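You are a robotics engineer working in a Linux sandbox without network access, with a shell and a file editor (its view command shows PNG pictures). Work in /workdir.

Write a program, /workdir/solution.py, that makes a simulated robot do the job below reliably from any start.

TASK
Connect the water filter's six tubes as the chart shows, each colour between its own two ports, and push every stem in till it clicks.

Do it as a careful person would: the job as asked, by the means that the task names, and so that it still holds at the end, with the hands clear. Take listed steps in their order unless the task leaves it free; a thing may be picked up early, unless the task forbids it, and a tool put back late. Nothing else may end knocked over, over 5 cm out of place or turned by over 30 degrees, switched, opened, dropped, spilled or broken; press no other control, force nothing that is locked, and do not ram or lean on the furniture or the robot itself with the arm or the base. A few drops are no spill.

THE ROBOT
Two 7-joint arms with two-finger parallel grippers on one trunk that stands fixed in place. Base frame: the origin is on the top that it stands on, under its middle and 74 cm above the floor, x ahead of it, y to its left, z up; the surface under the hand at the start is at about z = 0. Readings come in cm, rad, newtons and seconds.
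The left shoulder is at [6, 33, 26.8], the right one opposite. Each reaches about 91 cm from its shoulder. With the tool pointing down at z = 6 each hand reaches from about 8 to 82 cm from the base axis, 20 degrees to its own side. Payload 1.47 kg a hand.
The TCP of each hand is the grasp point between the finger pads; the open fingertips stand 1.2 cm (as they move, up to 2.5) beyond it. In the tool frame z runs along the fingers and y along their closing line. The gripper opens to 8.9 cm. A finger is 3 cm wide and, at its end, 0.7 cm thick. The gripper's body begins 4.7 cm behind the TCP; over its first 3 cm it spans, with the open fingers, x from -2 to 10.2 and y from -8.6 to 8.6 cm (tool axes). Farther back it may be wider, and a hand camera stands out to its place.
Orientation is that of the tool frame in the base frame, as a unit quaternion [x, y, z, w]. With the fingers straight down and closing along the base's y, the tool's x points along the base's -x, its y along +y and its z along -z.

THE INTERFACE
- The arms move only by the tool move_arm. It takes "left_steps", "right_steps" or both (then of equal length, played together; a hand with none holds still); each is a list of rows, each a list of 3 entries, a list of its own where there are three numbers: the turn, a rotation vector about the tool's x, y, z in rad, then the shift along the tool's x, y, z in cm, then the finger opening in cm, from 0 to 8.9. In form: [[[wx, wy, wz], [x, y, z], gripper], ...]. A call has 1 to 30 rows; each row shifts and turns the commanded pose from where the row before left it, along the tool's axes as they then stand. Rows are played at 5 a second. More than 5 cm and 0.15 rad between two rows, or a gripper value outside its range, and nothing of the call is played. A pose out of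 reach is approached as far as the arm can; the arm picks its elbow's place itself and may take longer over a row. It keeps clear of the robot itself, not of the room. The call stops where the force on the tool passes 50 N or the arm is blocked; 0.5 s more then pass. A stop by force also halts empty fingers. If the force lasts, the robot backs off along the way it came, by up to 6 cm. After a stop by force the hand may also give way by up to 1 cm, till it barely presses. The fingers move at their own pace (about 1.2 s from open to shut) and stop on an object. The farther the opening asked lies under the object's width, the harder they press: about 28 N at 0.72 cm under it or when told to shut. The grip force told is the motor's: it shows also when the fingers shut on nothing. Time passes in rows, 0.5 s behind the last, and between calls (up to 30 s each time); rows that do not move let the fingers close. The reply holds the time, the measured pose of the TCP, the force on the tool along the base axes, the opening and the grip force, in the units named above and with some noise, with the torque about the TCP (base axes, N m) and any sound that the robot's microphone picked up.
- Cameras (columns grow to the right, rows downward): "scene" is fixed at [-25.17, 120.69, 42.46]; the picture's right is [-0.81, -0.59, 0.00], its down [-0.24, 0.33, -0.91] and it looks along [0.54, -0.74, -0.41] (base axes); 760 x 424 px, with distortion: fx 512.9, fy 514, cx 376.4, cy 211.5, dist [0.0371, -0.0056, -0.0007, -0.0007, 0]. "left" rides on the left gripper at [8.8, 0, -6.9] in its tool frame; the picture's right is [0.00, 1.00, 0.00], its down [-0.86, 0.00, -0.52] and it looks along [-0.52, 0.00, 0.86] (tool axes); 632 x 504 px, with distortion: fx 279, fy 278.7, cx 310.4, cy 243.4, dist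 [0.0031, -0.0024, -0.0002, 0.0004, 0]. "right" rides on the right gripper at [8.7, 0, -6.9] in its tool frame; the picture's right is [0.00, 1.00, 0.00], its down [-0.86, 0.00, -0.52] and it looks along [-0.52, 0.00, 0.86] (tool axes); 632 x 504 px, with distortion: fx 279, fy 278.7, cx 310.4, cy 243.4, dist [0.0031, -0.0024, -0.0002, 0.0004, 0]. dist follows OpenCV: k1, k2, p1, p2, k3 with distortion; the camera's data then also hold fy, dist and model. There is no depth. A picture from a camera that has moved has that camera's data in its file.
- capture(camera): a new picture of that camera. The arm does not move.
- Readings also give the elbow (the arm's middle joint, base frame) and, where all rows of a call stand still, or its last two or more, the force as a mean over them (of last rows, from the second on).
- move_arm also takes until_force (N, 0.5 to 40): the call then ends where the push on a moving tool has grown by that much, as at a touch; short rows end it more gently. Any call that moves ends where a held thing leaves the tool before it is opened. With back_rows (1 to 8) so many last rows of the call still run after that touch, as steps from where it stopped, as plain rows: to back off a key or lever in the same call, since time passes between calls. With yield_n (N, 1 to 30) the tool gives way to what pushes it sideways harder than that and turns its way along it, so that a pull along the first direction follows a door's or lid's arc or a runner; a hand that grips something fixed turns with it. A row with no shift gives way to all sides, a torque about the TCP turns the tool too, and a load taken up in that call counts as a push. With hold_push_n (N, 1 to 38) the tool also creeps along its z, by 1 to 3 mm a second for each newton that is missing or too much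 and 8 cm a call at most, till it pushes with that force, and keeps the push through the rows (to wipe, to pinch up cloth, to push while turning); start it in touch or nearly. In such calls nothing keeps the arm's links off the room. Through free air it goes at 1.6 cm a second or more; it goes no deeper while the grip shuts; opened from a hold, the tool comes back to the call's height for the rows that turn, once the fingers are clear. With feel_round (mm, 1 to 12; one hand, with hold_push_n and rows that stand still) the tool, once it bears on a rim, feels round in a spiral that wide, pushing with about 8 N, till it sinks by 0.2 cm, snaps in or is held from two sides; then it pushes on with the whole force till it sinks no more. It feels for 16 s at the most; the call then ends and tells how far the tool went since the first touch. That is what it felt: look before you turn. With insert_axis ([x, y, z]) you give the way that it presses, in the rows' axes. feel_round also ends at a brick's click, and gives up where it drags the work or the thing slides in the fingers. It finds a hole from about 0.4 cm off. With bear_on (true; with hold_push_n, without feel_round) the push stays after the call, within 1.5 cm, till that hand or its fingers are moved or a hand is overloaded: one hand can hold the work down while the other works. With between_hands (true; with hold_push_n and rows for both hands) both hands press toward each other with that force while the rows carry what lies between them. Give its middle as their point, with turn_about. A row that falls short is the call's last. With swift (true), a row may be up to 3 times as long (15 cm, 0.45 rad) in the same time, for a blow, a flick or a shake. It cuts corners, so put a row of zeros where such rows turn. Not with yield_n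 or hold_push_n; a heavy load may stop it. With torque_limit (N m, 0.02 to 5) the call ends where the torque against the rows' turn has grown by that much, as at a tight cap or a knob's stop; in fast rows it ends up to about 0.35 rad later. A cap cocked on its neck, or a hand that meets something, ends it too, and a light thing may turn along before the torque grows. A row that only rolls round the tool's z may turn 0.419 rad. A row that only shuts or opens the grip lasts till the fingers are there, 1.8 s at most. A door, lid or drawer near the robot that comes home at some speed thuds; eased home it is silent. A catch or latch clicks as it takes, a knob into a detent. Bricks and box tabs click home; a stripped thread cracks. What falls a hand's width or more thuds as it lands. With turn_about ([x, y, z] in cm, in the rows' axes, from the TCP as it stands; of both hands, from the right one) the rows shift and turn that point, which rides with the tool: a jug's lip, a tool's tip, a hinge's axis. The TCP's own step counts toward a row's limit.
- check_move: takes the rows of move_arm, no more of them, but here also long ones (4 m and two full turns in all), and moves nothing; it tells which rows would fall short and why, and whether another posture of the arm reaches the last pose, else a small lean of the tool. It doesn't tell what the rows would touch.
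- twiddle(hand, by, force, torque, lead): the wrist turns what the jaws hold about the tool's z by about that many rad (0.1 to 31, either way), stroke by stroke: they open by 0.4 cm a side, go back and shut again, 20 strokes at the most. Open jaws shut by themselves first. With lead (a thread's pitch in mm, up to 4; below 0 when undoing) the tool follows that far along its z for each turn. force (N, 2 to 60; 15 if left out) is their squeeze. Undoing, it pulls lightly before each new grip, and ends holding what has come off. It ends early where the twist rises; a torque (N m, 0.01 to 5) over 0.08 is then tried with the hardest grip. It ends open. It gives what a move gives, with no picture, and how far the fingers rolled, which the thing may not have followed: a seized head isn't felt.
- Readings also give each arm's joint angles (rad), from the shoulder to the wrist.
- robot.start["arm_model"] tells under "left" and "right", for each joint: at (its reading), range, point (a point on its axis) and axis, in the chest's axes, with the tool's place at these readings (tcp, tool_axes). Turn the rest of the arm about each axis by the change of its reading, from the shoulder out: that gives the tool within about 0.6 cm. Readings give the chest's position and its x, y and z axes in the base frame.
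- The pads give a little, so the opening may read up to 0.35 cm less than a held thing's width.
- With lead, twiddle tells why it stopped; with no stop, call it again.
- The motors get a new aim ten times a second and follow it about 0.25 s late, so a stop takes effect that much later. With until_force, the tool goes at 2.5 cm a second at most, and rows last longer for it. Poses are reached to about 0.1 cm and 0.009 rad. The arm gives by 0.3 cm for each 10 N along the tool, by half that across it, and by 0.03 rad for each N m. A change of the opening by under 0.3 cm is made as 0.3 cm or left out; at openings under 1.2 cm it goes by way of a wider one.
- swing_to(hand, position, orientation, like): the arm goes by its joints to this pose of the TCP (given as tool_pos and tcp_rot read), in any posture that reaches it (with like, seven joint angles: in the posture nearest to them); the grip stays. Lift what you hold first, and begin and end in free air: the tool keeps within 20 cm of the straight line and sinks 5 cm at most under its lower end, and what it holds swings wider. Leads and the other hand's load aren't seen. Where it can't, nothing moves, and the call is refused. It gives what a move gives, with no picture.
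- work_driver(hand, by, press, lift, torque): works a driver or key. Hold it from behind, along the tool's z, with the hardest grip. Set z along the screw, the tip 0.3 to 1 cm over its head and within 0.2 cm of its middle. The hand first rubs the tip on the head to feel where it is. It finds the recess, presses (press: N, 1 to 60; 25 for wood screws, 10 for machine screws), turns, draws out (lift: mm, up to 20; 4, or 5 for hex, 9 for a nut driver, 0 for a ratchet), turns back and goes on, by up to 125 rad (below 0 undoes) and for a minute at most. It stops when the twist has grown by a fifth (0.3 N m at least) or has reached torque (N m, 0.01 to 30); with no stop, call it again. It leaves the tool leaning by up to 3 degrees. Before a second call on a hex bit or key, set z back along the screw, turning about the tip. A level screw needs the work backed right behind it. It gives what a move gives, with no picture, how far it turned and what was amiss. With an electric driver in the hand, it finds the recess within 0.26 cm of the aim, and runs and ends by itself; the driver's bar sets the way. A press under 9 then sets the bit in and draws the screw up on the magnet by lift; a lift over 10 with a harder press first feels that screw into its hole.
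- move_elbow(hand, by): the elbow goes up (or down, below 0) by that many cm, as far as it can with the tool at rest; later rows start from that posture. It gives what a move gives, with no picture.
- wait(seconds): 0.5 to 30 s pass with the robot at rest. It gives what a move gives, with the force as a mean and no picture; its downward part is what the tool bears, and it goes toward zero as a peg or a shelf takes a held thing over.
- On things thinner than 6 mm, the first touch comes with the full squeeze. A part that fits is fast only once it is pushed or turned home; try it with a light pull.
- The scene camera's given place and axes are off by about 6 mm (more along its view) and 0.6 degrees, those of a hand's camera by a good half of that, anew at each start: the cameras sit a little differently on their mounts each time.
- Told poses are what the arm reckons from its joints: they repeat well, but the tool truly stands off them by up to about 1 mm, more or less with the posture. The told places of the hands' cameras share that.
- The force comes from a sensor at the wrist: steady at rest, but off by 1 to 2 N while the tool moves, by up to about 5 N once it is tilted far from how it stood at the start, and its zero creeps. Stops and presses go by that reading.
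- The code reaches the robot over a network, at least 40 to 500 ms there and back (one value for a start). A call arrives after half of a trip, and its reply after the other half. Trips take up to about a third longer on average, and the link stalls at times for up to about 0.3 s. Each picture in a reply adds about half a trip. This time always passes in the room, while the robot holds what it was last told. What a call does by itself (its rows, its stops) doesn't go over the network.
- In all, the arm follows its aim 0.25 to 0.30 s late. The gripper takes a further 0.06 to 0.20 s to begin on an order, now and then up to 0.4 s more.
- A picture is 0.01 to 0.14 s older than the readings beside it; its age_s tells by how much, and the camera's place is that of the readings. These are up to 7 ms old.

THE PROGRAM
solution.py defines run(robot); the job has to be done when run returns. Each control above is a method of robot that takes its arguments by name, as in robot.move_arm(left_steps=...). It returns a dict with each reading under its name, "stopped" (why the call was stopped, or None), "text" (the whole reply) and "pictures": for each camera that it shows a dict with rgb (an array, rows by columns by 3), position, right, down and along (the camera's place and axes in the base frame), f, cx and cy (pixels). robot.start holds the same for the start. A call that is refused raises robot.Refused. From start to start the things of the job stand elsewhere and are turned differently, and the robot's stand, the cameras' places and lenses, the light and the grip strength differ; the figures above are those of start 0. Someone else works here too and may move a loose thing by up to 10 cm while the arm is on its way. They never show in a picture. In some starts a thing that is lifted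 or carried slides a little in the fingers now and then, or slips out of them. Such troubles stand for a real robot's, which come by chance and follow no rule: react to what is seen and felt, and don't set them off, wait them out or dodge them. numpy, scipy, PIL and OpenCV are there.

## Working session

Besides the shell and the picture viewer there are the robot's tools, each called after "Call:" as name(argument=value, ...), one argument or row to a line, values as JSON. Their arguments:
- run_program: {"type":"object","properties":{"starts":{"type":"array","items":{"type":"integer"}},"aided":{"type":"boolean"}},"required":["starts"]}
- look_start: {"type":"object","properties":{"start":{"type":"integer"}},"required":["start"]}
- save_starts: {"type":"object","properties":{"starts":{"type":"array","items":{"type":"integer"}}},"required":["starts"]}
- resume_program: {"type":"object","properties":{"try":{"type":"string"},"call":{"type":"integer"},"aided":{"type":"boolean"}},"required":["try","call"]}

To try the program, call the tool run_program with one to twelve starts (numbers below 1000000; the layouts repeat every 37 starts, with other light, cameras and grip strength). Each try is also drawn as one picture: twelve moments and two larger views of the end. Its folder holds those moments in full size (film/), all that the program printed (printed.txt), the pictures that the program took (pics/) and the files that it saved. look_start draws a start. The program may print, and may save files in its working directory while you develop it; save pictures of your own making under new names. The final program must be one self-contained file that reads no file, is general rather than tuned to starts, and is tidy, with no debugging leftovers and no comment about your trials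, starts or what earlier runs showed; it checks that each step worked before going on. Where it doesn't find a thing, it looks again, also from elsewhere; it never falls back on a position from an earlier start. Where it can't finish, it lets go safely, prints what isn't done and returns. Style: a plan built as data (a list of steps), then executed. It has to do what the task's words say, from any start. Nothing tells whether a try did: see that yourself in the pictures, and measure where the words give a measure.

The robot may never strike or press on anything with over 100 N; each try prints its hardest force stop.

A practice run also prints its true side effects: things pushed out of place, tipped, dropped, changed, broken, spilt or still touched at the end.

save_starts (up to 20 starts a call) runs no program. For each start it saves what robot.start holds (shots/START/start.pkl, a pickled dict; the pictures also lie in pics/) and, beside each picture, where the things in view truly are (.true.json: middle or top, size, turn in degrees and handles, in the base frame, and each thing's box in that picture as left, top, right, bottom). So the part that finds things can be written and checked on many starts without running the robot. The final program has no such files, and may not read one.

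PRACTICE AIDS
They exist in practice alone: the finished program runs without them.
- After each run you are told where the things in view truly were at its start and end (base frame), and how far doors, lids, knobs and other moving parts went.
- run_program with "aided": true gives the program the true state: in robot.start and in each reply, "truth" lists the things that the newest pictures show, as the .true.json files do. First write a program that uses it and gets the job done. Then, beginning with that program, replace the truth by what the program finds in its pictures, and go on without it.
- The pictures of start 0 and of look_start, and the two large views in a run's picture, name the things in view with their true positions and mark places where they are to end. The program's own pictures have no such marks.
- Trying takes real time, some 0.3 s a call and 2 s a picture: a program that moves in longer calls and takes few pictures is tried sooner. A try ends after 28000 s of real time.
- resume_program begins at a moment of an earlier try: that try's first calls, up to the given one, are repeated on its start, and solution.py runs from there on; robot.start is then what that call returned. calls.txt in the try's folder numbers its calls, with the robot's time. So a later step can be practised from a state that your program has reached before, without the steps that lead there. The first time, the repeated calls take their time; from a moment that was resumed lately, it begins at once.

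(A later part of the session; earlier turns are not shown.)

```bash
cd /workdir && cat src/i_arm.py src/j_grasp.py; cat t59.py; ls runs | tail -50
```

```text
# ---------------------------------------------------------------- moving the arm

def tool_pose(reply, hand="left"):
    return pose(Rot.from_quat(reply[hand + "_tcp_rot"]).as_matrix(), reply[hand + "_tool_pos"])


def rows_through(start, poses, width, stride, turn=0.12):
    """Rows for move_arm that go straight from pose to pose, stride cm at most each."""
    rows = []
    for goal in poses:
        spin = Rot.from_matrix(start[:3, :3].T @ goal[:3, :3]).as_rotvec()
        way = goal[:3, 3] - start[:3, 3]
        n = max(1, int(np.ceil(max(np.linalg.norm(way) / stride, np.linalg.norm(spin) / turn))))
        rows += [[(spin / n).tolist(), (way @ start[:3, :3] @ rotation(spin * k / n) / n).tolist(), width]
                 for k in range(n)]
        start = goal
    return rows


class Arm:
    """The left arm, its gripper and its camera."""

    def __init__(self, robot):
        self.robot, self.reply = robot, robot.start
        self.kinematics = Kinematics(robot.start)
        self.aim = self.pose
        self.opening = float(np.clip(self.reply["left_width"], 0, 8.9))
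        self.mount = np.linalg.inv(self.pose) @ camera_pose(robot.start["pictures"]["left"])
        self.correction, self.white, self.view = np.eye(4), 1, None
        self.sounds = ""

    pose = property(lambda self: tool_pose(self.reply))
    joints = property(lambda self: np.array(self.reply["left_joint angles"]))
    width = property(lambda self: self.reply["left_width"])
    force = property(lambda self: np.array(self.reply.get("left_mean force", self.reply["left_wrist_force"])))

    def call(self, name, **arguments):
        self.reply = getattr(self.robot, name)(**arguments)
        self.sounds += " " + str(self.reply.get("heard", ""))
        return self.reply["stopped"]

    def still(self, n):
        return [[[0, 0, 0], [0, 0, 0], self.opening]] * n

    def glide(self, poses, stride=3.0, turn=0.12, rest=0, **options):
        """Moves straight through the poses. Tells whether it came to the last without a stop."""
        rows = rows_through(self.aim, poses, self.opening, stride, turn) + self.still(rest)
        for first in range(0, len(rows), 30):
            if self.call("move_arm", left_steps=rows[first:first + 30], **options):
                self.aim = self.pose
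                return False
        self.aim = poses[-1]
        if "out of reach" in self.reply["text"]:
            self.aim = self.pose
            return np.linalg.norm(self.pose[:3, 3] - poses[-1][:3, 3]) < 0.3
        return True

    def nudge(self, way, stride=3.0, **options):
        return self.glide([shifted(self.aim, way)], stride, **options)

    def swing(self, q, goal=None, halvings=2):
        """Goes by the joints to a posture, or to the goal pose in a posture like it. Tells whether it got there."""
        way = self.kinematics.forward(np.linspace(self.joints, q, 13))[0]
        goal, line = way[-1] if goal is None else goal, way[:, :3, 3]
        if to_segment(line, line[0], line[-1] + 1e-6).max() < 16 and line[:, 2].min() > line[[0, -1], 2].min() - 4:
            with suppress(self.robot.Refused):
                stopped = self.call("swing_to", hand="left", position=goal[:3, 3].tolist(),
                                    orientation=Rot.from_matrix(goal[:3, :3]).as_quat().tolist(), like=q.tolist())
                self.aim = self.pose if stopped else goal
                return not stopped
        if halvings:
            return self.swing((self.joints + q) / 2, None, halvings - 1) and self.swing(q, goal, halvings - 1)
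        return self.glide([*way[3:-1:3], goal], 4.0, 0.14)

    def grip(self, opening):
        if opening != self.opening or abs(self.width - opening) > 0.3:
            self.opening = opening
            self.call("move_arm", left_steps=self.still(1))

    def rest(self, seconds=0.5):
        self.call("wait", seconds=seconds)

    def look(self, after=0.5):
        self.rest(after)
        picture = self.robot.capture(camera="left")["pictures"]["left"]
        self.view = View(picture, self.width, self.mount, self.correction, self.white)
        return self.view

    def viewpoint(self, eye, target, foot):
        """Tool poses that put the camera at eye and show the target above the fingers, the picture's foot as given."""
        along = unit(np.subtract(target, eye))
        camera = frame(eye, along, np.cross(foot, along)) @ pose(rotation([-0.28, 0, 0]), np.zeros(3))
        return camera @ np.linalg.inv(self.mount @ self.correction)

    def park_other_hand(self):
        """Takes the right hand up and off to its own side. Tells whether it got there."""
        here, goal = tool_pose(self.reply, "right"), np.array([30, -32, 45])
        high = shifted(here, [-4, -4, max(0, 40 - here[2, 3])])
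        self.call("move_arm", right_steps=rows_through(here, [high, pose(here[:3, :3], goal)], 8.9, 4.5))
        return norm(self.reply["right_tool_pos"] - goal) < 4


# ---------------------------------------------------------------- choosing grasps and ways

SHUT, LOOSE, AJAR, WIDE = 1.4, 2.0, 2.6, 4.4  # the fingers' gap on a plug, to leave one, pass over one and see one
SHUT_ON_TUBE = 0.51                           # and their gap on a bare tube
HOVER = 1.5                                   # the tip's height over a port before it is aimed
STAND_OFF = 6                                 # from how far the hand takes its last look at a plug

# A way to take a plug and move it: the plug's poses from where it is on, with the postures for them.
Way = namedtuple("Way", "price hold plugs postures")


def hold_pose(lean, depth, jut):
    """A plug's pose in the tool frame, with its x toward the hand.

    The plug leans from the fingers' line toward the camera, its axis lies depth inside their
    outermost corner, and its sleeve juts out past their foremost one.
    """
    along = np.array([np.sin(lean), 0, np.cos(lean)])
    side = np.sign(lean) * np.array([np.cos(lean), 0, -np.sin(lean)])
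    corners = np.array([[-FINGER_HALF, 0, FINGERTIP], [FINGER_HALF, 0, FINGERTIP]])
    tip = along * ((corners @ along).max() + jut + STEM) + side * ((corners @ side).min() + depth)
    return frame(tip, along, side)


# Holds with their prices: for a plug that lies on the table, for one in the air, and just to move one.
# The last ones are for a point of a tube in the air.
LOW_HOLDS = [(hold_pose(np.radians(lean), 0.6, jut), price + extra)
             for lean, price in ((27, 0), (34, 0.6)) for jut, extra in ((-0.2, 0), (0.15, 1.0))]
AIR_HOLDS = [(hold_pose(np.radians(lean), depth, jut), price + 1.5 * (jut - 0.2))
             for lean, depth, price in ((32, 1.7, 0), (45, 1.6, 0), (60, 1.5, 0.3),
                                        (-50, 1.6, 0.3), (-62, 1.5, 0), (-75, 1.5, 0))
             for jut in (0.2, 0.7)] + [(hold, price + 1.5) for hold, price in LOW_HOLDS[2:]]
MOVING_HOLDS = [(hold_pose(np.radians(side * lean), depth, jut), price)
                for lean, depth, jut, price in ((90, 0.55, -0.1, 0), (65, 0.6, -1.2, 0.3),
                                                (115, 0.6, 1.0, 0.3), (90, 0.2, -0.1, 2))
                for side in (1, -1)]
TUBE_HOLDS = [hold_pose(np.radians(lean), 1.3, -FINGER_HALF - STEM) for lean in (90, -90, 60, -60, 120, -120)]


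def about_axis(plug, angles):
    """The plug's frame, turned about its own axis by each of the angles."""
    return plug @ pose(turns(UP, angles), np.zeros(3))


def over_port(port, sides, height):
    """Poses of a plug that points down at a port, with the hand on these sides of it."""
    return frame(port + UP * height, -UP, heading(sides))


def way_down(port, sides, aside):
    """Poses of a plug from high up to its seat; it starts tilted, so that its tube hangs away from the hand."""
    tilted = over_port(port + aside, sides, 27) @ pose(rotation([0, np.radians(40), 0]), np.zeros(3))
    return np.stack([tilted, over_port(port + 0.7 * aside, sides, 19), over_port(port + 0.3 * aside, sides, 9),
                     over_port(port, sides, HOVER), over_port(port, sides, -STEM)], 1)


def backed_off(plugs, distance):
    """The plugs' frames, moved toward the side on which the hand is."""
    return shifted(plugs, distance * plugs[..., :3, 0])


def bend_over(starts, goals, outlet, length, lifts, circling, steps=14):
    """Paths for the free plug of a tube that leaves the outlet upward, and the twist that each ends with.

    The tube keeps close to an even arc, whose bend is a level vector as long as the arc's angle. The bend
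    goes straight over to the goal's or circles round to it, and the plug rises on the way by the lift.
    """
    t = np.linspace(0, 1, steps + 1)[:, None]

    def blend(pairs):
        return pairs[:, :1] * (1 - t) + pairs[:, 1:] * t

    def tipped(bends):
        return rotation(np.cross(UP, bends))

    def even_chord(bends):
        return length * np.sinc(norm(bends) / (2 * np.pi))[..., None] * UP

    ends = np.stack([starts, goals], 1)
    chords, along = rear(ends) - outlet, ends[..., :3, 2]
    bearing = np.unwrap(np.arctan2(chords[..., 1], chords[..., 0]))[..., None]
    angle = np.arctan2((along * heading(bearing[..., 0])).sum(-1), along[..., 2])[..., None]
    angle = (angle + np.pi / 2) % (2 * np.pi) - np.pi / 2
    bend = angle * heading(bearing[..., 0])
    bends = np.where(circling[:, None, None], blend(angle) * heading(blend(bearing)[..., 0]), blend(bend))
    rest = np.swapaxes(tipped(bend), -1, -2) @ ends[..., :3, :3]
    twist = spin_between(rest[:, 0], rest[:, 1])
    R = tipped(bends) @ rotation(twist[:, None] * t) @ rest[:, :1]
    uneven = np.einsum("...ji,...j", tipped(bend / 2), chords) - even_chord(bend)
    chord = np.einsum("...ij,...j", tipped(bends / 2), even_chord(bends) + blend(uneven))
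    reach = np.minimum(norm(chord), np.maximum(norm(chords[:, :1]), length - 1.5))[..., None]
    chord = reach * unit(chord + lifts[:, None, None] * np.sin(np.pi * t) ** 0.6 * UP)
    return pose(R, outlet + chord + PLUG * R[..., 2]), norm(twist)


def tangle(outlet, plugs, hold, length):
    """How deep the hand reaches into the course of the tube whose plug it holds at these poses."""
    line = arch(outlet, rear(plugs), plugs[..., :3, 2], length, np.linspace(0.2, 0.9, 9))
    line = place(hold @ np.linalg.inv(plugs), line)
    depth = np.zeros(line.shape[:-1])
    for ball in hand_balls(SHUT):
        depth = np.maximum(depth, ball[3] + TUBE_RADIUS - norm(line - ball[:3]))
    return depth.max(-1)


def tightness(spare, wanted):
    """A price for having less room than wanted."""
    return np.where(spare < 0.03, np.inf, 4 * np.maximum(1 - spare / wanted, 0) ** 2)


def cheapest(ways):
    """The best of these ways, each given with an extra price, or None."""
    priced = [way._replace(price=way.price + extra) for way, extra in ways if way]
    return min(priced, key=lambda way: way.price, default=None)


SKY = np.concatenate([np.cos(rise) * heading(np.linspace(0, 2 * np.pi, n, endpoint=False)) + np.sin(rise) * UP
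                      for rise, n in zip(np.radians([90, 76, 62, 47, 32, 16, 0]), (1, 8, 12, 16, 18, 20, 20))])


class Chooser:
    """Picks where to look from, how to take a plug and how to bring it to its place."""

    def __init__(self, planner):
        self.planner, self.room = planner, planner.room
        self.failed = []

    def again(self, tools):
        """A price for poses of the hand like those that have failed."""
        return sum(4 * (norm(tools[:, :3, 3] - other[:3, 3]) < 2) * (norm(spin_between(other, tools)) < 0.355)
                   for other in self.failed)

    def grasp_prices(self, plugs, hold, colour):
        """Prices for taking the plug from the x side of each of these frames."""
        tools = np.stack([backed_off(plugs, d) for d in (0, 1.5, 4, STAND_OFF)], 1) @ np.linalg.inv(hold)
        spare = np.minimum(self.planner.hand_room(tools[:, :3], AJAR).min(1), self.planner.hand_room(tools[:, 3], WIDE))
        balls = hand_balls(AJAR)
        middles, others = place(tools, balls[:, :3]), self.room.others(colour)
        fingers = self.room.brushing(middles[..., :FINGER_BALLS, :], balls[:FINGER_BALLS, 3], others)
        body = self.room.brushing(middles[..., FINGER_BALLS:, :], balls[FINGER_BALLS:, 3], self.room.tubes.values())
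        return tightness(spare, 0.1) + 8 * fingers.max(1) ** 2 + 1.5 * body.max(1) + self.again(tools[:, 0])

    def seat_prices(self, port, sides, hold, colour, toward):
        """Prices for pushing the plug home with the hand on these sides, its tube bending toward a direction."""
        plugs = np.stack([over_port(self.room.ports[port], sides, h) for h in (-STEM, HOVER)], 1)
        tools = np.concatenate([plugs, backed_off(plugs[:, 1:], 2.5)], 1) @ np.linalg.inv(hold)
        spare = np.minimum(self.planner.hand_room(tools[:, :2], SHUT).min(1),
                           self.planner.hand_room(tools, LOOSE).min(1))
        brushing = self.planner.hand_brushing(tools, AJAR, self.room.others(colour)).max(1)
        facing = heading(sides) @ unit(toward)
        price = tightness(spare, 0.4) + 1.2 * brushing + self.again(tools[:, 0])
        return price + 0.5 * (1 + facing) + 6 * np.maximum(facing, 0) ** 2

    def pick_up(self, colour, plugs, hold, near):
        """The best way to take one of these loose plugs in this hold, or None."""
        rolls = np.radians([0, -7, 7, -14, 14, -30, 30])
        frames = np.concatenate([about_axis(frame(p[:3, 3], p[:3, 2], UP + 1e-3), rolls) for p in plugs])
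        prices = self.grasp_prices(frames, hold, colour) + 8 * (1 - np.cos(np.tile(rolls, len(plugs))))
        paths = np.stack([backed_off(frames, STAND_OFF), frames, shifted(frames, UP * 12)], 1)
        for price, k, postures in self.planner.ranked(paths @ np.linalg.inv(hold), prices, near, lead=1):
            return Way(price, hold, paths[k], postures)

    def bring_in(self, colour, port, toward, hold, near):
        """The best way down to a port for the plug of a loose tube, or None."""
        sides, point = np.radians(np.arange(0, 360, 15)), self.room.ports[port]
        outward = unit((point - self.planner.kinematics.points[0]) * [1, 1, 0])
        paths = np.concatenate([way_down(point, sides, aside * outward) for aside in (0, 12, -10)])
        tools = paths @ np.linalg.inv(hold)
        prices = (self.seat_prices(port, sides, hold, colour, toward) + np.array([[0], [0.3], [0.6]])).ravel()
        prices += tightness(self.planner.hand_room(tools[:, :3], SHUT).min(1), 2)
        prices += 0.5 * self.planner.hand_brushing(tools[:, :3], SHUT, self.room.others(colour)).max(1)
        for price, k, postures in self.planner.ranked(tools, prices, near, lead=4, batch=12):
            return Way(price, hold, paths[k], postures)

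    def first_end(self, colour, plugs, port, toward, near):
        """The best ways to pick a loose tube up and to bring it in to its port, or None."""
        found = []
        for hold, price in LOW_HOLDS:
            taking = self.pick_up(colour, plugs, hold, near)
            bringing = taking and self.bring_in(colour, port, toward, hold, near)
            if bringing:
                found.append((taking._replace(price=taking.price + price), bringing))
        return min(found, key=lambda ways: ways[0].price + ways[1].price, default=None)

    def any_grasp(self, colour, plugs, near):
        """The best way to take a loose tube by a plug just to move it, or None."""
        return cheapest((self.pick_up(colour, plugs, hold, near), price) for hold, price in MOVING_HOLDS)

    def tube_grasp(self, colour, near):
        """The best way to take a loose tube between its plugs, or None. The tube is reckoned as if it were straight."""
        line, found = self.room.tubes[colour], []
        for k in range(14, len(line) - 14, 4):
            along, from_tip = unit(line[k - 3] - line[k + 3]), 0.5 * k
            point = line[k] + UP * max(0, 0.6 - self.room.distance(line[k, None])[0])
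            for lean in (np.pi / 2, -np.pi / 2):
                hold = hold_pose(lean, 0.4, from_tip - FINGER_HALF - STEM)
                way = self.pick_up(colour, [frame(point + from_tip * along, along, UP)], hold, near)
                found.append((way, 3 + 0.03 * abs(k - len(line) / 2)))
        return cheapest(found)

    def lay_down(self, colour, hold, now, near):
        """The best way to lay the held tube down beside the board, or None."""
        length = LENGTHS[colour] + 2 * PLUG
        spots = [(x + way * length / 2, side * y, way) for x in (-8, -2, 4) for side in (-1, 1)
                 for y in (32, 34.5, 37) for way in (-1, 1)]
        plugs = self.room.board @ np.array([frame([x, y, 1], [way, 0, 0], UP) for x, y, way in spots])
        lines = plugs[:, None, :3, 3] - plugs[:, None, :3, 2] * np.linspace(0, length, 30)[:, None]
        prices = self.grasp_prices(plugs, LOW_HOLDS[0][0], colour) + self.grasp_prices(plugs, hold, colour)
        prices += self.room.brushing(lines, 2.0, self.room.others(colour))
        prices += 0.05 * norm(plugs[:, :3, 3] - now[:3, 3]) + angle_between(plugs[:, :3, 2], now[:3, 2])
        paths = np.stack([shifted(plugs, height * (UP - 0.45 * plugs[:, :3, 2])) for height in (26, 16, 7, 0)], 1)
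        for price, k, postures in self.planner.ranked(paths @ np.linalg.inv(hold), prices, near, lead=3, batch=12):
            return Way(price, hold, paths[k], postures)

    def second_end(self, colour, plug, port, first_port, near):
        """The best way to take the free plug and bend it over to its port, or None."""
        angles = np.radians(np.arange(0, 360, 15))
        frames = about_axis(frame(plug[:3, 3], plug[:3, 2], UP + 1e-3), angles)
        outlet, goals = self.room.outlet(first_port), over_port(self.room.ports[port], angles, HOVER)
        toward = self.room.ports[first_port] - self.room.ports[port]
        options = []
        for number, (hold, price) in enumerate(AIR_HOLDS):
            taking = self.reachable(frames @ np.linalg.inv(hold), self.grasp_prices(frames, hold, colour), near)
            seating = taking and self.reachable(goals @ np.linalg.inv(hold),
                                                self.seat_prices(port, angles, hold, colour, toward), near)
            options += [(price + a + b + 0.04 * lift, number, i, j, lift, circling)
                        for i, a in taking for j, b in seating for lift in (2, 7, 14) for circling in (0, 1)]
        if not options:
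            return None
        options = np.array(sorted(options)[:6000])
        prices, (numbers, i, j) = options[:, 0], options[:, 1:4].T.astype(int)
        paths, twist = bend_over(frames[i], goals[j], outlet, LENGTHS[colour], options[:, 4], options[:, 5] > 0)
        sweep = norm(spin_between(paths[:, :-1], paths[:, 1:])).sum(1)
        prices = prices + 0.3 * twist ** 2 + 0.3 * sweep
        some = np.argsort(prices)[:900]
        paths, prices, numbers = paths[some], prices[some], numbers[some]
        holds = np.array([hold for hold, _ in AIR_HOLDS])[numbers, None]
        tangled = tangle(outlet, paths[:, 2::2], holds, LENGTHS[colour])
        prices += 0.6 * tangled.max(1) ** 2
        seated = shifted(paths[:, -1:], -UP * (HOVER + STEM))
        paths = np.concatenate([backed_off(paths[:, :1], STAND_OFF), paths, seated], 1)
        tools = paths @ np.linalg.inv(holds)
        between, others = tools[:, 2:-2], self.room.others(colour)
        body = paths[:, 2:-2, None, :3, 3] - paths[:, 2:-2, None, :3, 2] * np.array([0.3, 2.3, 4])[:, None]
        prices = prices + tightness(self.planner.hand_room(between, SHUT).min(1), 1.5)
        prices += tightness(self.room.distance(body).min((1, 2)) - 0.4, 1.0)
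        prices += 0.6 * self.planner.hand_brushing(between, SHUT, others).max(1)
        prices += 4 * self.room.brushing(body, 0.7, others).max(1)
        for price, k, postures in self.planner.ranked(tools, prices, near, lead=len(tools[0]) - 1):
            note("    twist", twist[some][k], "sweep", sweep[some][k], "lift", options[some][k, 4:], "tangle", tangled[k])
            return Way(price, AIR_HOLDS[numbers[k]][0], paths[k], postures)

    def swing_round(self, colour, port, toward, near):
        """The best way to lift a tube that hangs from a port over the others toward a direction, or None."""
        line, outlet, others = self.room.tubes[colour], self.room.outlet(port), self.room.others(colour)
        now = unit((line[-1] - outlet) * [1, 1, 0])
        angle = np.copysign(np.clip(angle_between(now, toward), 0.4, 1.2), np.cross(now, toward)[2])
        angles = angle * np.array([0, 0, 0, 0, 1 / 3, 2 / 3, 1, 1, 1, 1])
        tilts = 0.9 * np.array([0, 1 / 3, 2 / 3, 1, 1, 1, 1, 2 / 3, 1 / 3, 0])
        R, half = (turns(UP, angles) @ turns(np.cross(now, UP), share * tilts) for share in (1, 0.5))
        rolls = np.linspace(-1.2, 1.2, 7)
        frames = np.concatenate([about_axis(frame(line[k], line[k + 3] - line[k - 3], UP + 1e-3), rolls)
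                                 for k in range(12, len(line) - 17, 3)])
        points = frames[:, :3, 3]
        paths = pose(R @ frames[:, None, :3, :3] @ turns(UP, -angles),
                     outlet + np.einsum("kij,nj->nki", half, points - outlet))
        paths = np.concatenate([backed_off(paths[:, :1], STAND_OFF), paths], 1)
        alone = np.where(self.room.brushing(points[:, None], 1.5, others) > 0, np.inf, 0.2 * norm(points - line[-1]))
        found = []
        for hold in TUBE_HOLDS:
            tools = paths @ np.linalg.inv(hold)
            prices = alone + self.grasp_prices(frames, hold, colour)
            prices += tightness(self.planner.hand_room(tools[:, 2:], LOOSE).min(1), 2)
            prices += self.planner.hand_brushing(tools[:, 2:], LOOSE, others).max(1)
            found += [(Way(price, hold, paths[k], postures), 0)
                      for price, k, postures in islice(self.planner.ranked(tools, prices, near, lead=1), 1)]
        return cheapest(found)

    def reachable(self, tools, prices, near):
        """Numbers and prices of the tool poses that the arm can take up."""
        some = np.flatnonzero(prices < prices.min() + 8)
        if len(some) == 0:
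            return []
        strain = self.planner.postures(tools[some, None], near)[1]
        return [(k, prices[k] + 0.3 * s) for k, s in zip(some, strain) if np.isfinite(s)]

    def viewpoints(self, arm, points, distance, wanted, earlier):
        """Poses and postures that show the points, best first: from about one of the wanted directions,
        and from another than the earlier eyes."""
        target = (points.min(0) + points.max(0)) / 2
        ways = np.r_[wanted, SKY]
        prices = 6 * angle_between(ways[:, None], wanted).min(1) ** 2
        for eye in earlier:
            prices += 15 * np.maximum(0.6 - angle_between(ways, eye - target), 0)
        some = np.argsort(prices)[:40]
        eyes, prices = target + distance * np.r_[ways[some], 1.2 * ways[some]], np.r_[prices[some], prices[some] + 0.8]
        sights = points[:, None] + (eyes[:, None, None] - points[:, None]) * np.linspace(0.1, 0.9, 9)[:, None]
        prices += 8 * np.mean(self.room.distance(sights).min(2) < 0.2, 1)
        first, second = across(unit(target - eyes))
        roll = np.radians(np.arange(0, 360, 30))[:, None, None]
        tools = arm.viewpoint(eyes, target, np.cos(roll) * first + np.sin(roll) * second).reshape(-1, 4, 4)
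        pixels, _ = arm.view.project(place(arm.view.tool @ np.linalg.inv(tools), points))
        prices = np.tile(prices, len(roll)) + 20 * np.mean(~arm.view.shows(pixels, margin=12), 1)
        prices += 0.6 * norm(spin_between(arm.pose, tools))
        some = np.argsort(prices)[:400]
        tools, prices, sights = tools[some], prices[some], sights[some % len(eyes)]
        prices += tightness(self.planner.hand_room(tools, arm.opening) - 1.5, 2)
        prices += 6 * self.planner.hand_brushing(tools, arm.opening + 3, self.room.tubes.values())
        found = [(price + 20 * self.planner.arm_hides(postures[0], sights[k]), k, postures[0]) for price, k, postures
                 in islice(self.planner.ranked(tools[:, None], prices, arm.joints, batch=24), 24)]
        return [(tools[k], q) for _, k, q in sorted(found, key=lambda entry: entry[:2])]
import glob,re,numpy as np
from collections import Counter
ins=[]
for f in sorted(glob.glob('runs/01[678]_*/notes.txt')+glob.glob('runs/02[025]_*/notes.txt')):
    cur=None; step=''
    for l in open(f):
        if l.startswith('=='): step=' '.join(l.split()[2:4])
        if l.startswith('  width'): w0=float(l.split()[1])
        if l.startswith('  probe'):
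            if cur is None: cur=dict(f=f[5:17],step=step,probes=0,push=[],w0=w0,snap=False,tips=[])
            cur['probes']+=1; cur['tips'].append([float(x) for x in re.findall(r'-?\d+\.\d*',l.split('->')[1])[:3]]); cur['push']=[]
        if l.startswith('  push') and cur:
            v=[float(x) for x in re.findall(r'-?\d+\.\d*(?:e-?\+?\d+)?',l)]; cur['push'].append((v[0],v[3],v[-1])); cur['snap']|='snap' in l
        if l.startswith('    [insert') and cur: ins.append(cur); cur=None
ok=[i for i in ins if i['snap']]; print(len(ins),len(ok),sorted(Counter(i['probes'] for i in ok).items()))
for i in ins:
    if not i['snap'] or i['probes']>8: print(i['f'],i['step'],i['snap'],i['probes'],i['w0'],i['tips'][-1],i['push'][-3:])
print('w0',sorted(Counter(i['w0'] for i in ok).items()))
print('drop',sorted(Counter(round(i['push'][0][2]-min(p[2] for p in i['push']),2) for i in ok).items()))
print('min w',sorted(Counter(round(min(p[2] for p in i['push']),2) for i in ok).items()))
free=[max([p[0] for p in i['push'][:-1] if p[1]<3]+[0]) for i in ok]; print('deepest free',np.percentile(free,[50,90,99,100]),np.sort(free)[-8:])
print('snap depth',np.percentile([i['push'][-1][0] for i in ok],[0,1,50,99,100]))
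020_start19
020_start20
020_start22
020_start23
020_start25
020_start26
020_start27
020_start29
020_start30
020_start32
020_start33
020_start34
022_start14
022_start29
022_start30
022_start36
022_start41
022_start85
025_start103
025_start14
025_start30
025_start36
025_start49
025_start85
026_start300
026_start301
026_start302
026_start303
026_start304
026_start305
026_start306
026_start307
026_start308
026_start309
026_start310
026_start311
027_start312
027_start313
027_start314
027_start315
027_start316
027_start317
027_start318
027_start319
027_start320
027_start321
027_start322
027_start323
028_start319
030_start313
```

```bash
cd /workdir && export OMP_NUM_THREADS=1 OPENBLAS_NUM_THREADS=1 && sed -i 's/^ins=\[\]/ins=[]; w0=1.4/' t59.py && python3 t59.py; cat endcheck.py; python3 endcheck.py v/end027.png runs/027_start3{12,13,14,15,16,17,18,19,20,21,22,23}
```

```text
591 578 [(1, 394), (2, 40), (3, 51), (4, 32), (5, 28), (6, 8), (7, 5), (8, 6), (9, 1), (10, 1), (11, 4), (12, 2), (14, 2), (15, 1), (16, 1), (20, 1), (21, 1)]
016_start0/n white polisher False 1 1.4 [0.12, -0.07, -0.74] [(1.69, 27.75, 1.39), (2.48, 16.78, 1.36), (2.75, 19.18, 1.39)]
016_start0/n yellow sediment False 16 1.4 [0.64, -1.01, -0.14] []
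016_start13/ white polisher False 2 1.4 [-0.02, -0.09, -0.5] [(2.04, 25.48, 1.41), (2.33, 26.27, 1.41), (2.56, 27.02, 1.41)]
016_start13/ white polisher True 16 1.4 [-0.0, 0.0, -0.1] [(1.47, 24.97, 1.41), (1.92, 22.14, 1.41), (2.32, 19.33, 1.41)]
016_start13/ white faucet True 15 1.4 [-0.1, 0.21, -0.25] [(0.91, 20.08, 1.41), (1.02, 25.88, 1.41), (1.54, 22.59, 1.41)]
016_start2/n green carbon False 7 1.4 [0.36, 0.47, -0.95] [(1.6, 37.79, 1.4), (1.92, 38.95, 1.35), (2.04, 44.62, 1.35)]
016_start2/n yellow sediment False 16 1.4 [0.5, -0.98, -0.03] []
016_start21/ white polisher False 1 1.4 [-0.02, -0.04, -0.66] [(1.91, 24.42, 1.4), (2.19, 24.98, 1.4), (2.67, 22.76, 1.4)]
016_start21/ yellow sediment False 16 1.4 [0.49, -1.12, 0.01] []
016_start24/ white faucet True 12 1.4 [-0.21, -0.2, -0.49] [(1.03, 18.76, 1.4), (1.19, 22.52, 1.44), (1.7, 17.54, 1.44)]
016_start24/ yellow sediment False 8 1.4 [-0.16, 0.64, -1.04] [(1.72, 34.07, 1.36), (1.85, 37.31, 1.36), (1.85, 43.43, 1.36)]
016_start7/n white polisher False 1 1.4 [-0.13, -0.01, -0.83] [(2.02, 25.9, 1.4), (2.39, 24.95, 1.4), (2.62, 26.7, 1.4)]
016_start9/n green carbon False 16 1.4 [-0.32, -0.43, -0.52] [(0.36, 2.53, 1.36), (0.43, 6.11, 1.36), (0.47, 9.55, 1.36)]
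016_start9/n yellow sediment False 4 1.4 [-0.13, 0.53, -0.93] [(1.86, 33.66, 1.36), (1.92, 36.38, 1.36), (1.93, 42.55, 1.36)]
017_start0/n black membrane True 14 1.4 [0.13, 0.1, -0.16] [(1.27, 24.53, 1.39), (1.53, 23.17, 1.39), (1.66, 23.27, 1.39)]
017_start10/ red supply True 14 1.4 [-0.13, 0.12, -0.8] [(1.18, 8.49, 1.4), (1.38, 9.03, 1.4), (1.58, 8.65, 1.4)]
017_start21/ green carbon True 10 1.4 [-0.13, -0.0, -0.58] [(1.3, 15.96, 1.36), (1.42, 14.11, 1.36), (1.69, 13.05, 1.36)]
017_start3/n white polisher True 11 1.4 [-0.18, -0.05, -0.43] [(1.14, 17.82, 1.41), (1.18, 20.42, 1.41), (1.56, 16.75, 1.41)]
017_start3/n blue membrane True 11 1.4 [-0.26, -0.16, -0.2] [(1.23, 19.74, 1.41), (1.47, 18.51, 1.41), (1.61, 18.55, 1.41)]
017_start3/n red supply False 16 1.4 [0.11, 0.09, -0.02] []
018_start17/ blue membrane True 20 1.41 [-0.36, -0.67, -0.47] [(1.2, 23.18, 1.34), (1.21, 26.62, 1.34), (1.58, 21.25, 1.34)]
020_start26/ blue membrane True 9 1.35 [-0.09, -0.31, -0.59] [(1.13, 12.77, 1.35), (1.15, 13.17, 1.35), (1.45, 10.03, 1.35)]
020_start30/ black membrane True 11 1.39 [0.22, 0.44, -1.03] [(1.15, 12.4, 1.36), (1.39, 12.3, 1.36), (1.51, 13.96, 1.36)]
020_start32/ green carbon True 12 1.35 [0.26, 0.46, -0.27] [(1.18, 11.44, 1.35), (1.36, 11.78, 1.35), (1.51, 11.87, 1.35)]
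020_start33/ black membrane True 11 1.36 [0.02, 0.55, -0.33] [(1.18, 13.08, 1.36), (1.21, 14.81, 1.36), (1.56, 11.77, 1.36)]
022_start30/ blue polisher False 2 1.39 [0.15, -0.21, -0.93] [(1.9, 25.37, 1.36), (1.9, 31.97, 1.36), (1.91, 38.57, 1.36)]
022_start41/ blue polisher True 21 1.4 [-0.27, 0.43, -0.57] [(1.19, 16.9, 1.4), (1.45, 14.83, 1.4), (1.62, 15.03, 1.4)]
w0 [(1.32, 1), (1.34, 7), (1.35, 26), (1.36, 51), (1.37, 31), (1.39, 65), (1.4, 376), (1.41, 20), (1.44, 1)]
drop [(0.0, 561), (0.02, 1), (0.03, 2), (0.04, 11), (0.05, 2), (0.07, 1)]
min w [(1.32, 3), (1.33, 3), (1.34, 10), (1.35, 41), (1.36, 118), (1.37, 39), (1.39, 91), (1.4, 230), (1.41, 43)]
deepest free [0.   0.7  1.05 1.7 ] [1.03 1.05 1.05 1.07 1.08 1.15 1.23 1.7 ]
snap depth [1.33   1.3954 1.61   2.2507 2.53  ]
from lib import *
import json
def load(f):
    d=json.load(open(f[:-4]+'.json')); d=dict(d); d['rgb']=cv2.imread(f)[...,::-1].copy(); return d
ims=[]
for run in sys.argv[2:]:
    s=int(run.split('start')[1]); fs=sorted(glob.glob(f'runs/{run}/pics/*_left.png'),key=lambda f:int(os.path.basename(f).split('_')[0]))
    fs=[f for f in fs if not os.path.basename(f).startswith('000')]
    mount=pose(frame([0,0,0],[-0.52,0,0.86],[0,1,0])[:3,:3],[8.8,0,-6.9])
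    V=[View(load(f),0,mount,np.eye(4),1) for f in fs]
    rough=find_board(V[0]); w=white_of(V[0],board_pose(*rough)); board,corr=calibrate(V[2:8],rough)
    last=[View(load(f),0,mount,corr,w) for f in fs[-4:]]; P=dict(zip(PORTS,port_points(board))); out=[]
    tiles=[]
    for port in ('polisher out','faucet'):
        plug,sc=fit_plug(last[:3],'white',frame(P[port]-UP*STEM,-UP,[1,0,0]),(0.2,0.2,0.6,0.04,0.04)); out.append('%s: middle z %.2f (score %.2f)'%(port,plug[2,3]+2.2,sc))
        v=max(last[:3],key=lambda v:shown_by(v,'white',plug)); c=v.project(P[port]+UP*0.8)[0]; up=v.project(P[port]+UP*2)[0]-c
        M=cv2.getRotationMatrix2D(tuple(map(float,c)),np.degrees(np.arctan2(up[0],-up[1])),2.4); M[:,2]+=np.array([55,60])-c
        tiles.append(cv2.warpAffine(np.clip(v.rgb,0,255).astype(np.uint8)[...,::-1].copy(),M,(110,120),flags=cv2.INTER_CUBIC))
    print(s,*out)
    v=last[-1]; c=v.project(board[:3,3]+UP*8)[0]; up=v.project(board[:3,3]+UP*8+[5,0,0])[0]-c
    M=cv2.getRotationMatrix2D(tuple(map(float,c)),np.degrees(np.arctan2(up[0],-up[1])),0.95); M[:,2]+=np.array([180,120])-c
    im=cv2.warpAffine(cv2.imread(fs[-1]),M,(360,240),flags=cv2.INTER_CUBIC); im=np.concatenate([im,np.concatenate(tiles,0)],1); cv2.putText(im,str(s),(3,20),0,0.7,(0,0,255),2); ims.append(im)
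cv2.imwrite(sys.argv[1],sheet(ims,3))Traceback (most recent call last):
  File "/workdir/endcheck.py", line 11, in <module>
    rough=find_board(V[0]); w=white_of(V[0],board_pose(*rough)); board,corr=calibrate(V[2:8],rough)
                     ~^^^
IndexError: list index out of range
```

```bash
cd /workdir && export OMP_NUM_THREADS=1 OPENBLAS_NUM_THREADS=1 && python3 endcheck.py v/end027.png 027_start3{12,13,14,15,16,17,18,19,20,21,22,23}
```

```text
bash:  9976 Killed                     python3 endcheck.py v/end027.png 027_start3{12,13,14,15,16,17,18,19,20,21,22,23}
```

```bash
cd /workdir && export OMP_NUM_THREADS=1 OPENBLAS_NUM_THREADS=1 && sed -i 's/V=\[View(load(f),0,mount,np.eye(4),1) for f in fs\]/V=[View(load(f),0,mount,np.eye(4),1) for f in fs[:8]]/' endcheck.py && python3 endcheck.py v/end027.png 027_start3{12,13,14,15,16,17,18,19,20,21,22,23}
```

```text
board 8.48
312 polisher out: middle z 6.73 (score 0.30) faucet: middle z 7.19 (score 0.29)
board 9.58
313 polisher out: middle z 7.00 (score 0.18) faucet: middle z 4.96 (score 0.16)
board 9.12
314 polisher out: middle z 7.03 (score 0.30) faucet: middle z 6.81 (score 0.33)
board 9.48
315 polisher out: middle z 6.78 (score 0.31) faucet: middle z 6.93 (score 0.30)
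board 9.28
316 polisher out: middle z 6.93 (score 0.35) faucet: middle z 7.01 (score 0.30)
board 7.22
317 polisher out: middle z 6.61 (score 0.32) faucet: middle z 6.94 (score 0.26)
board 9.30
318 polisher out: middle z 7.07 (score 0.33) faucet: middle z 6.89 (score 0.33)
board 9.46
319 polisher out: middle z 6.69 (score 0.32) faucet: middle z 6.88 (score 0.32)
board 6.40
320 polisher out: middle z 6.76 (score 0.26) faucet: middle z 7.14 (score 0.31)
board 9.64
321 polisher out: middle z 7.36 (score 0.29) faucet: middle z 7.16 (score 0.35)
board 9.74
322 polisher out: middle z 6.80 (score 0.31) faucet: middle z 6.92 (score 0.30)
board 9.42
323 polisher out: middle z 7.29 (score 0.31) faucet: middle z 6.98 (score 0.29)
```

View /workdir/v/end027.png

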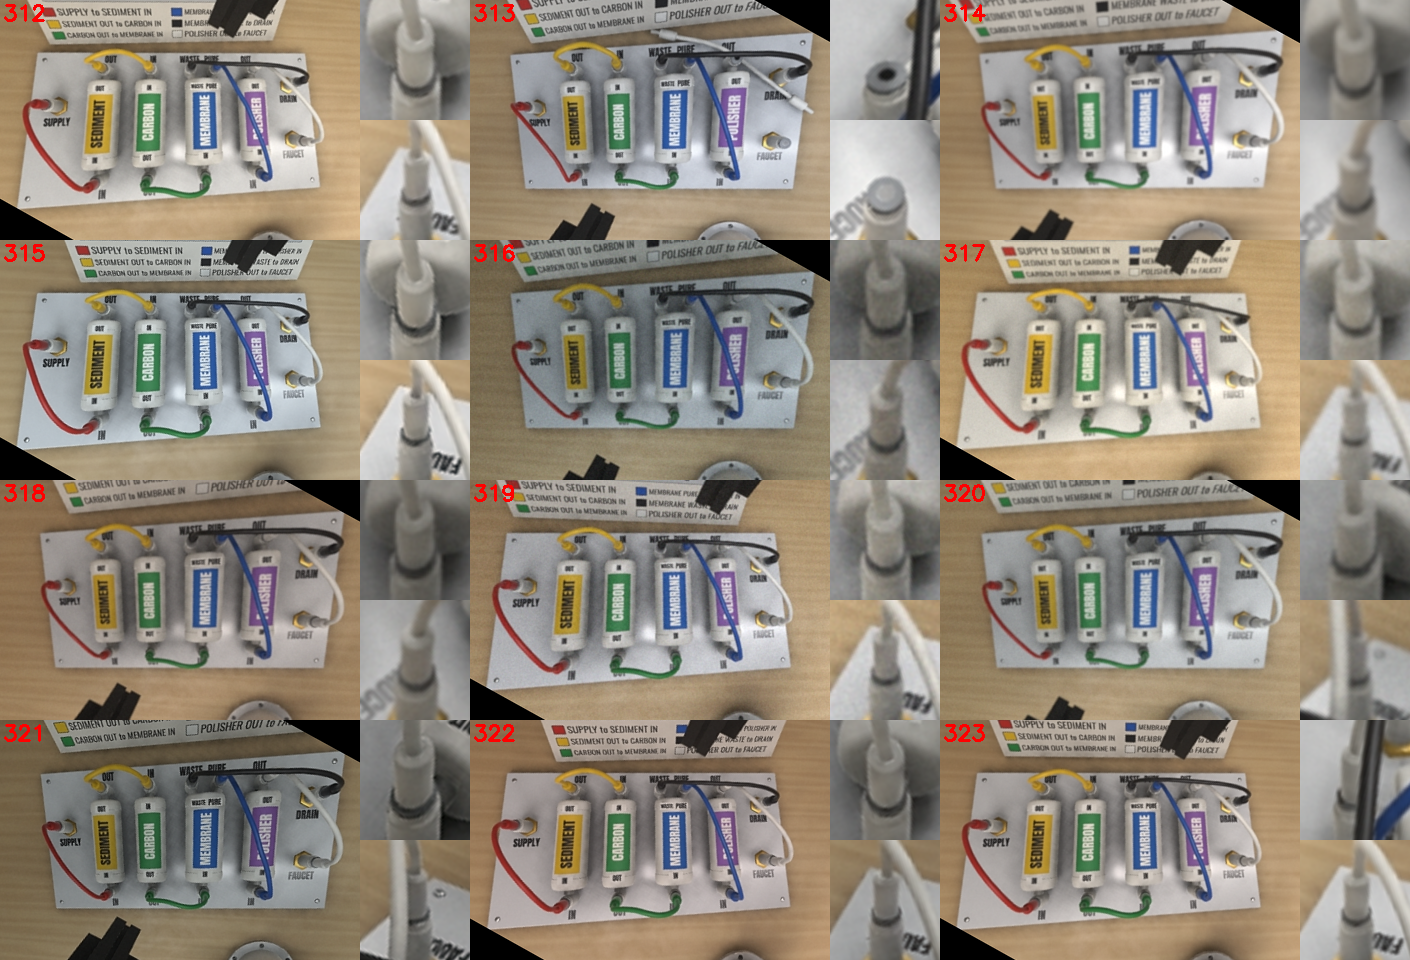

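```bash
cd /workdir && ls runs/030_start313 | head; grep -v '^    \[' runs/030_start313/notes.txt | cut -c1-170 | head -90; cat dev/r8.py dev/resume.py dev/r6.py ed.py
```

```text
calls.txt
film
film.png
log.pkl
notes.txt
pics
printed.txt
solution.py
  held -0.15 w 1.37
       [0.02 0.05 0.41] [-0.4 -0.5  0. ] [0.09, -0.05, 0.0] 1.37
       [ 0.01  0.09 -0.07] [-0.2  0.   0.8] [0.05, 0.04, -0.03] 1.37
  probe [0. 0. 0.] -> [ 0.01  0.09 -0.07] [-0.2  0.   0.8]
       [ 0.04 -0.03  0.33] [-0.2 -0.2  0. ] [0.05, -0.03, 0.0] 1.37
       [ 0.01 -0.02 -0.07] [-0.5 -0.2  0.6] [0.05, 0.02, -0.03] 1.37
  probe [ 0.   -0.04 -0.01] -> [ 0.01 -0.02 -0.07] [-0.5 -0.2  0.6]
       [-0.02 -0.04  0.27] [-0.1 -0.6 -0.1] [0.08, -0.01, -0.02] 1.37
       [-0.01 -0.02 -0.07] [-0.7 -0.1  0.5] [0.06, -0.05, 0.01] 1.37
  probe [-0.08 -0.04 -0.02] -> [-0.01 -0.02 -0.07] [-0.7 -0.1  0.5]
       [0.06 0.02 0.33] [-0.6 -0.4 -0.6] [0.02, -0.05, 0.03] 1.37
       [ 0.08  0.05 -0.08] [-0.1 -0.4  0.6] [0.04, -0.01, -0.01] 1.37
  probe [ 0.12  0.04 -0.01] -> [ 0.08  0.05 -0.08] [-0.1 -0.4  0.6]
       [-0.07 -0.16  0.25] [-0.1 -0.2 -0.3] [0.01, 0.0, 0.0] 1.37
       [-0.08 -0.15 -0.06] [-1.1  0.1  0.4] [-0.02, -0.04, 0.04] 1.37
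  probe [-0.08 -0.16 -0.05] -> [-0.08 -0.15 -0.06] [-1.1  0.1  0.4]
       [0.17 0.2  0.27] [-0.4 -0.8 -0.4] [0.08, -0.03, 0.0] 1.37
       [ 0.13  0.19 -0.1 ] [-0.7  0.   0.6] [0.05, -0.04, 0.01] 1.37
  probe [ 0.12  0.2  -0.05] -> [ 0.13  0.19 -0.1 ] [-0.7  0.   0.6]
       [0.   0.31 0.32] [-0.3 -0.5 -0.3] [0.05, -0.02, 0.0] 1.37
       [-0.01  0.28 -0.07] [-0.5 -0.4  0.4] [0.06, 0.01, -0.01] 1.37
  probe [ 0.    0.24 -0.05] -> [-0.01  0.28 -0.07] [-0.5 -0.4  0.4]
       [0.21 0.13 0.25] [-0.4 -0.5 -0.5] [0.03, -0.03, 0.01] 1.37
       [ 0.2   0.16 -0.08] [-0.5 -0.1  0.8] [0.04, 0.01, -0.01] 1.37
  probe [ 0.2   0.08 -0.05] -> [ 0.2   0.16 -0.08] [-0.5 -0.1  0.8]
       [-0.13 -0.05  0.25] [-0.1 -0.3 -0.4] [0.02, 0.01, -0.01] 1.37
       [-0.15 -0.02 -0.06] [-0.4 -0.4  0.5] [0.07, 0.01, -0.02] 1.37
  probe [-0.16  0.04 -0.06] -> [-0.15 -0.02 -0.06] [-0.4 -0.4  0.5]
       [0.17 0.04 0.29] [-0.2 -0.2 -0.4] [0.0, -0.01, 0.01] 1.37
       [ 0.24  0.08 -0.06] [-0.7  0.   0.4] [0.02, -0.02, 0.01] 1.32
  probe [ 0.2   0.   -0.05] -> [ 0.24  0.08 -0.06] [-0.7  0.   0.4]
       [ 0.08 -0.15  0.24] [-0.2 -0.6 -0.5] [0.04, 0.0, -0.02] 1.32
       [ 0.08 -0.13 -0.08] [-0.7 -0.5  0.6] [0.02, 0.02, -0.02] 1.32
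  probe [ 0.12 -0.12 -0.05] -> [ 0.08 -0.13 -0.08] [-0.7 -0.5  0.6]
       [0.22 0.32 0.3 ] [-0.2 -0.4 -0.4] [0.03, 0.0, 0.0] 1.32
       [ 0.22  0.31 -0.12] [-0.4 -0.2  0.3] [0.04, 0.0, -0.01] 1.32
  probe [ 0.16  0.32 -0.05] -> [ 0.22  0.31 -0.12] [-0.4 -0.2  0.3]
       [0.21 0.33 0.32] [-0.1 -0.6 -0.5] [0.05, 0.01, -0.02] 1.32
       [ 0.1   0.41 -0.1 ] [-0.5 -0.2  0.2] [0.05, -0.03, 0.0] 1.32
  probe [ 0.12  0.32 -0.05] -> [ 0.1   0.41 -0.1 ] [-0.5 -0.2  0.2]
       [0.13 0.29 0.31] [-0.2 -0.6 -0.5] [0.04, -0.01, -0.01] 1.32
       [ 0.14  0.26 -0.08] [-0.4 -0.4  0.5] [0.07, 0.02, -0.03] 1.32
  probe [ 0.12  0.28 -0.05] -> [ 0.14  0.26 -0.08] [-0.4 -0.4  0.5]
       [-0.18 -0.35  0.22] [-0.3 -0.5 -0.2] [0.05, -0.02, -0.01] 1.32
       [-0.17 -0.31 -0.09] [-0.6 -0.5  0.4] [0.07, 0.01, -0.02] 1.32
  probe [-0.2  -0.28 -0.09] -> [-0.17 -0.31 -0.09] [-0.6 -0.5  0.4]
       [-0.31 -0.14  0.31] [-0.4 -0.8 -0.5] [0.07, -0.02, -0.01] 1.32
       [-0.28 -0.13 -0.08] [-0.6 -0.3  0.7] [0.04, 0.02, -0.02] 1.32
  probe [-0.28 -0.16 -0.09] -> [-0.28 -0.13 -0.08] [-0.6 -0.3  0.7]
       [ 0.02 -0.31  0.21] [-0.1 -0.5 -0.5] [0.02, 0.02, -0.01] 1.32
       [ 0.02 -0.29 -0.1 ] [-0.1 -0.7  0.4] [0.05, 0.0, -0.02] 1.32
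  probe [ 0.   -0.32 -0.08] -> [ 0.02 -0.29 -0.1 ] [-0.1 -0.7  0.4]
       [-0.14  0.11  0.24] [-0.5 -0.6 -0.4] [0.05, -0.04, 0.01] 1.32
       [-0.23  0.18 -0.12] [-0.4 -0.5  0.2] [0.07, 0.03, -0.04] 1.32
  probe [-0.16  0.16 -0.1 ] -> [-0.23  0.18 -0.12] [-0.4 -0.5  0.2]
       [0.42 0.27 0.25] [-0.3 -0.6 -0.6] [0.03, -0.01, 0.0] 1.32
       [ 0.39  0.37 -0.14] [-0.5 -0.4  0.7] [0.03, 0.02, -0.02] 1.32
  probe [ 0.36  0.36 -0.1 ] -> [ 0.39  0.37 -0.14] [-0.5 -0.4  0.7]
       [0.32 0.4  0.27] [-0.3 -0.9 -0.7] [0.06, -0.01, -0.01] 1.32
       [ 0.35  0.43 -0.13] [-0.4 -0.1  0.5] [0.03, 0.02, -0.02] 1.32
  probe [ 0.28  0.48 -0.1 ] -> [ 0.35  0.43 -0.13] [-0.4 -0.1  0.5]
       [0.3  0.26 0.22] [-0.2 -0.4 -0.3] [0.03, -0.01, 0.0] 1.32
       [ 0.29  0.29 -0.12] [-0.4 -0.3  0.1] [0.04, 0.0, -0.01] 1.32
  probe [ 0.36  0.24 -0.1 ] -> [ 0.29  0.29 -0.12] [-0.4 -0.3  0.1]
       [ 0.28 -0.15  0.21] [-0.4 -0.4 -0.2] [0.04, -0.03, 0.01] 1.32
       [ 0.28 -0.1  -0.1 ] [-0.5 -0.3  0.5] [0.06, 0.01, -0.02] 1.32
  probe [ 0.24 -0.12 -0.1 ] -> [ 0.28 -0.1  -0.1 ] [-0.5 -0.3  0.5]
       [-0.04 -0.45  0.22] [-0.1 -0.6 -0.2] [0.06, -0.01, -0.02] 1.32
       [-0.04 -0.42 -1.07] [-0.3 -0.5 -0.5] [0.02, -0.02, 0.0] 1.32
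  probe [-0.04 -0.44 -0.1 ] -> [-0.04 -0.42 -1.07] [-0.3 -0.5 -0.5]
       [-0.06 -0.45 -1.31] [-0.21 -0.31 -0.41] [0.02, -0.01, 0.0] 1.32
  push 1.21 [ 0.03  0.14 -0.25]  1.32
       [-0.07 -0.44 -1.55] [-0.37 -0.64 -0.27] [0.04, -0.01, 0.0] 1.32
  push 1.45 [-0.13 -0.19 -0.11]  1.32
       [-0.04 -0.46 -1.66] [-2.28 -0.64  5.81] [-0.1, 0.08, -0.01] 1.32
  push 1.56 [-2.04 -0.19  5.97]  1.32
       [-0.04 -0.47 -1.66] [-3.6  -0.74 10.81] [-0.2, 0.17, -0.05] 1.32
  push 1.56 [-3.36 -0.29 10.97]  1.32
       [-0.02 -0.46 -1.66] [-3.17 -0.31 12.73] [-0.24, 0.18, -0.04] 1.32
  push 1.56 [-2.93  0.14 12.89]  1.32
       [-0.03 -0.46 -1.65] [-1.65  0.14 12.1 ] [-0.19, 0.14, -0.01] 1.32
  push 1.55 [-1.41  0.59 12.26]  1.32
       [-0.01 -0.45 -1.69] [-2.13  0.69 16.43] [-0.3, 0.19, -0.03] 1.29
  push 1.59 [-1.89  1.14 16.59]  1.29
       [ 0.04 -0.39 -1.81] [-1.97  1.47 18.31] [-0.33, 0.2, -0.02] 1.23
  push 1.71 [-1.73  1.92 18.47]  1.23
       [ 0.03 -0.4  -1.81] [-1.    1.14 18.1 ] [-0.34, 0.17, 0.01] 1.23
  push 1.71 [-0.76  1.59 18.26]  1.23
STOPPED 61 move_arm stopped in row 4 (left hand): the held thing left the tool; the commanded pose is now the measured one
       [-0.08 -0.28 -2.3 ] [-1.58  2.05 13.7 ] [0.11, -0.1, 0.02] 0.00
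def run(robot):
    job = resumed(robot, '027_start313'); fill(job, 'green'); arm = job.arm; port = job.room.ports['polisher out']
    job.held = 'white'; job.hold = min((h for h, _ in LOW_HOLDS), key=lambda h: norm((arm.pose @ h)[:3, 3] - port - UP * HOVER))
    print(show(arm.pose @ job.hold), port, job.watch(), arm.force, arm.reply['left_moment'])
    g = arm.glide
    def glide(*a, **k):
        r = g(*a, **k); note('      ', (arm.pose @ job.hold)[:3, 3] - port, arm.force, arm.reply['left_moment'], arm.width); return r
    arm.glide = glide
    try: job.insert('polisher out')
    except Trouble as e: print(e)
    except Exception: pass
    finish(job)
def resumed(robot, name):
    st, w, board, corr, chart = pickle.load(open(f'/workdir/dev/{name}.pkl', 'rb'))
    spy = Spy(robot); now = spy.start; spy.start = st
    job = Aided(spy); arm = job.arm; arm.reply = now; arm.aim = arm.pose; arm.white, arm.correction = w, corr
    arm.opening = 0.0 if arm.width < 1.5 else float(arm.width)
    job.room = Room(board, chart); job.planner = Planner(arm.kinematics, job.room); job.chooser = Chooser(job.planner); job.surveyed = True
    return job
def fill(job, *colours):
    for c, a, b in CHART:
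        if c in colours:
            job.room.filled |= {a, b}; job.room.tubes[c] = arch(job.room.outlet(a), job.room.outlet(b), -UP, LENGTHS[c], np.linspace(0, 1, 50))
def finish(job):
    pickle.dump(job.arm.robot.log, open('log.pkl', 'wb')); open('notes.txt', 'w').write('\n'.join(NOTES) + '\n')
def run(robot):
    execute(robot, PREPARATION + WORK, Aided, tries=4, rounds=2)
def sub(f,a,b):
    f='/workdir/src/'+f; s=open(f).read(); assert s.count(a)==1,(f,a,s.count(a)); open(f,'w').write(s.replace(a,b))
```

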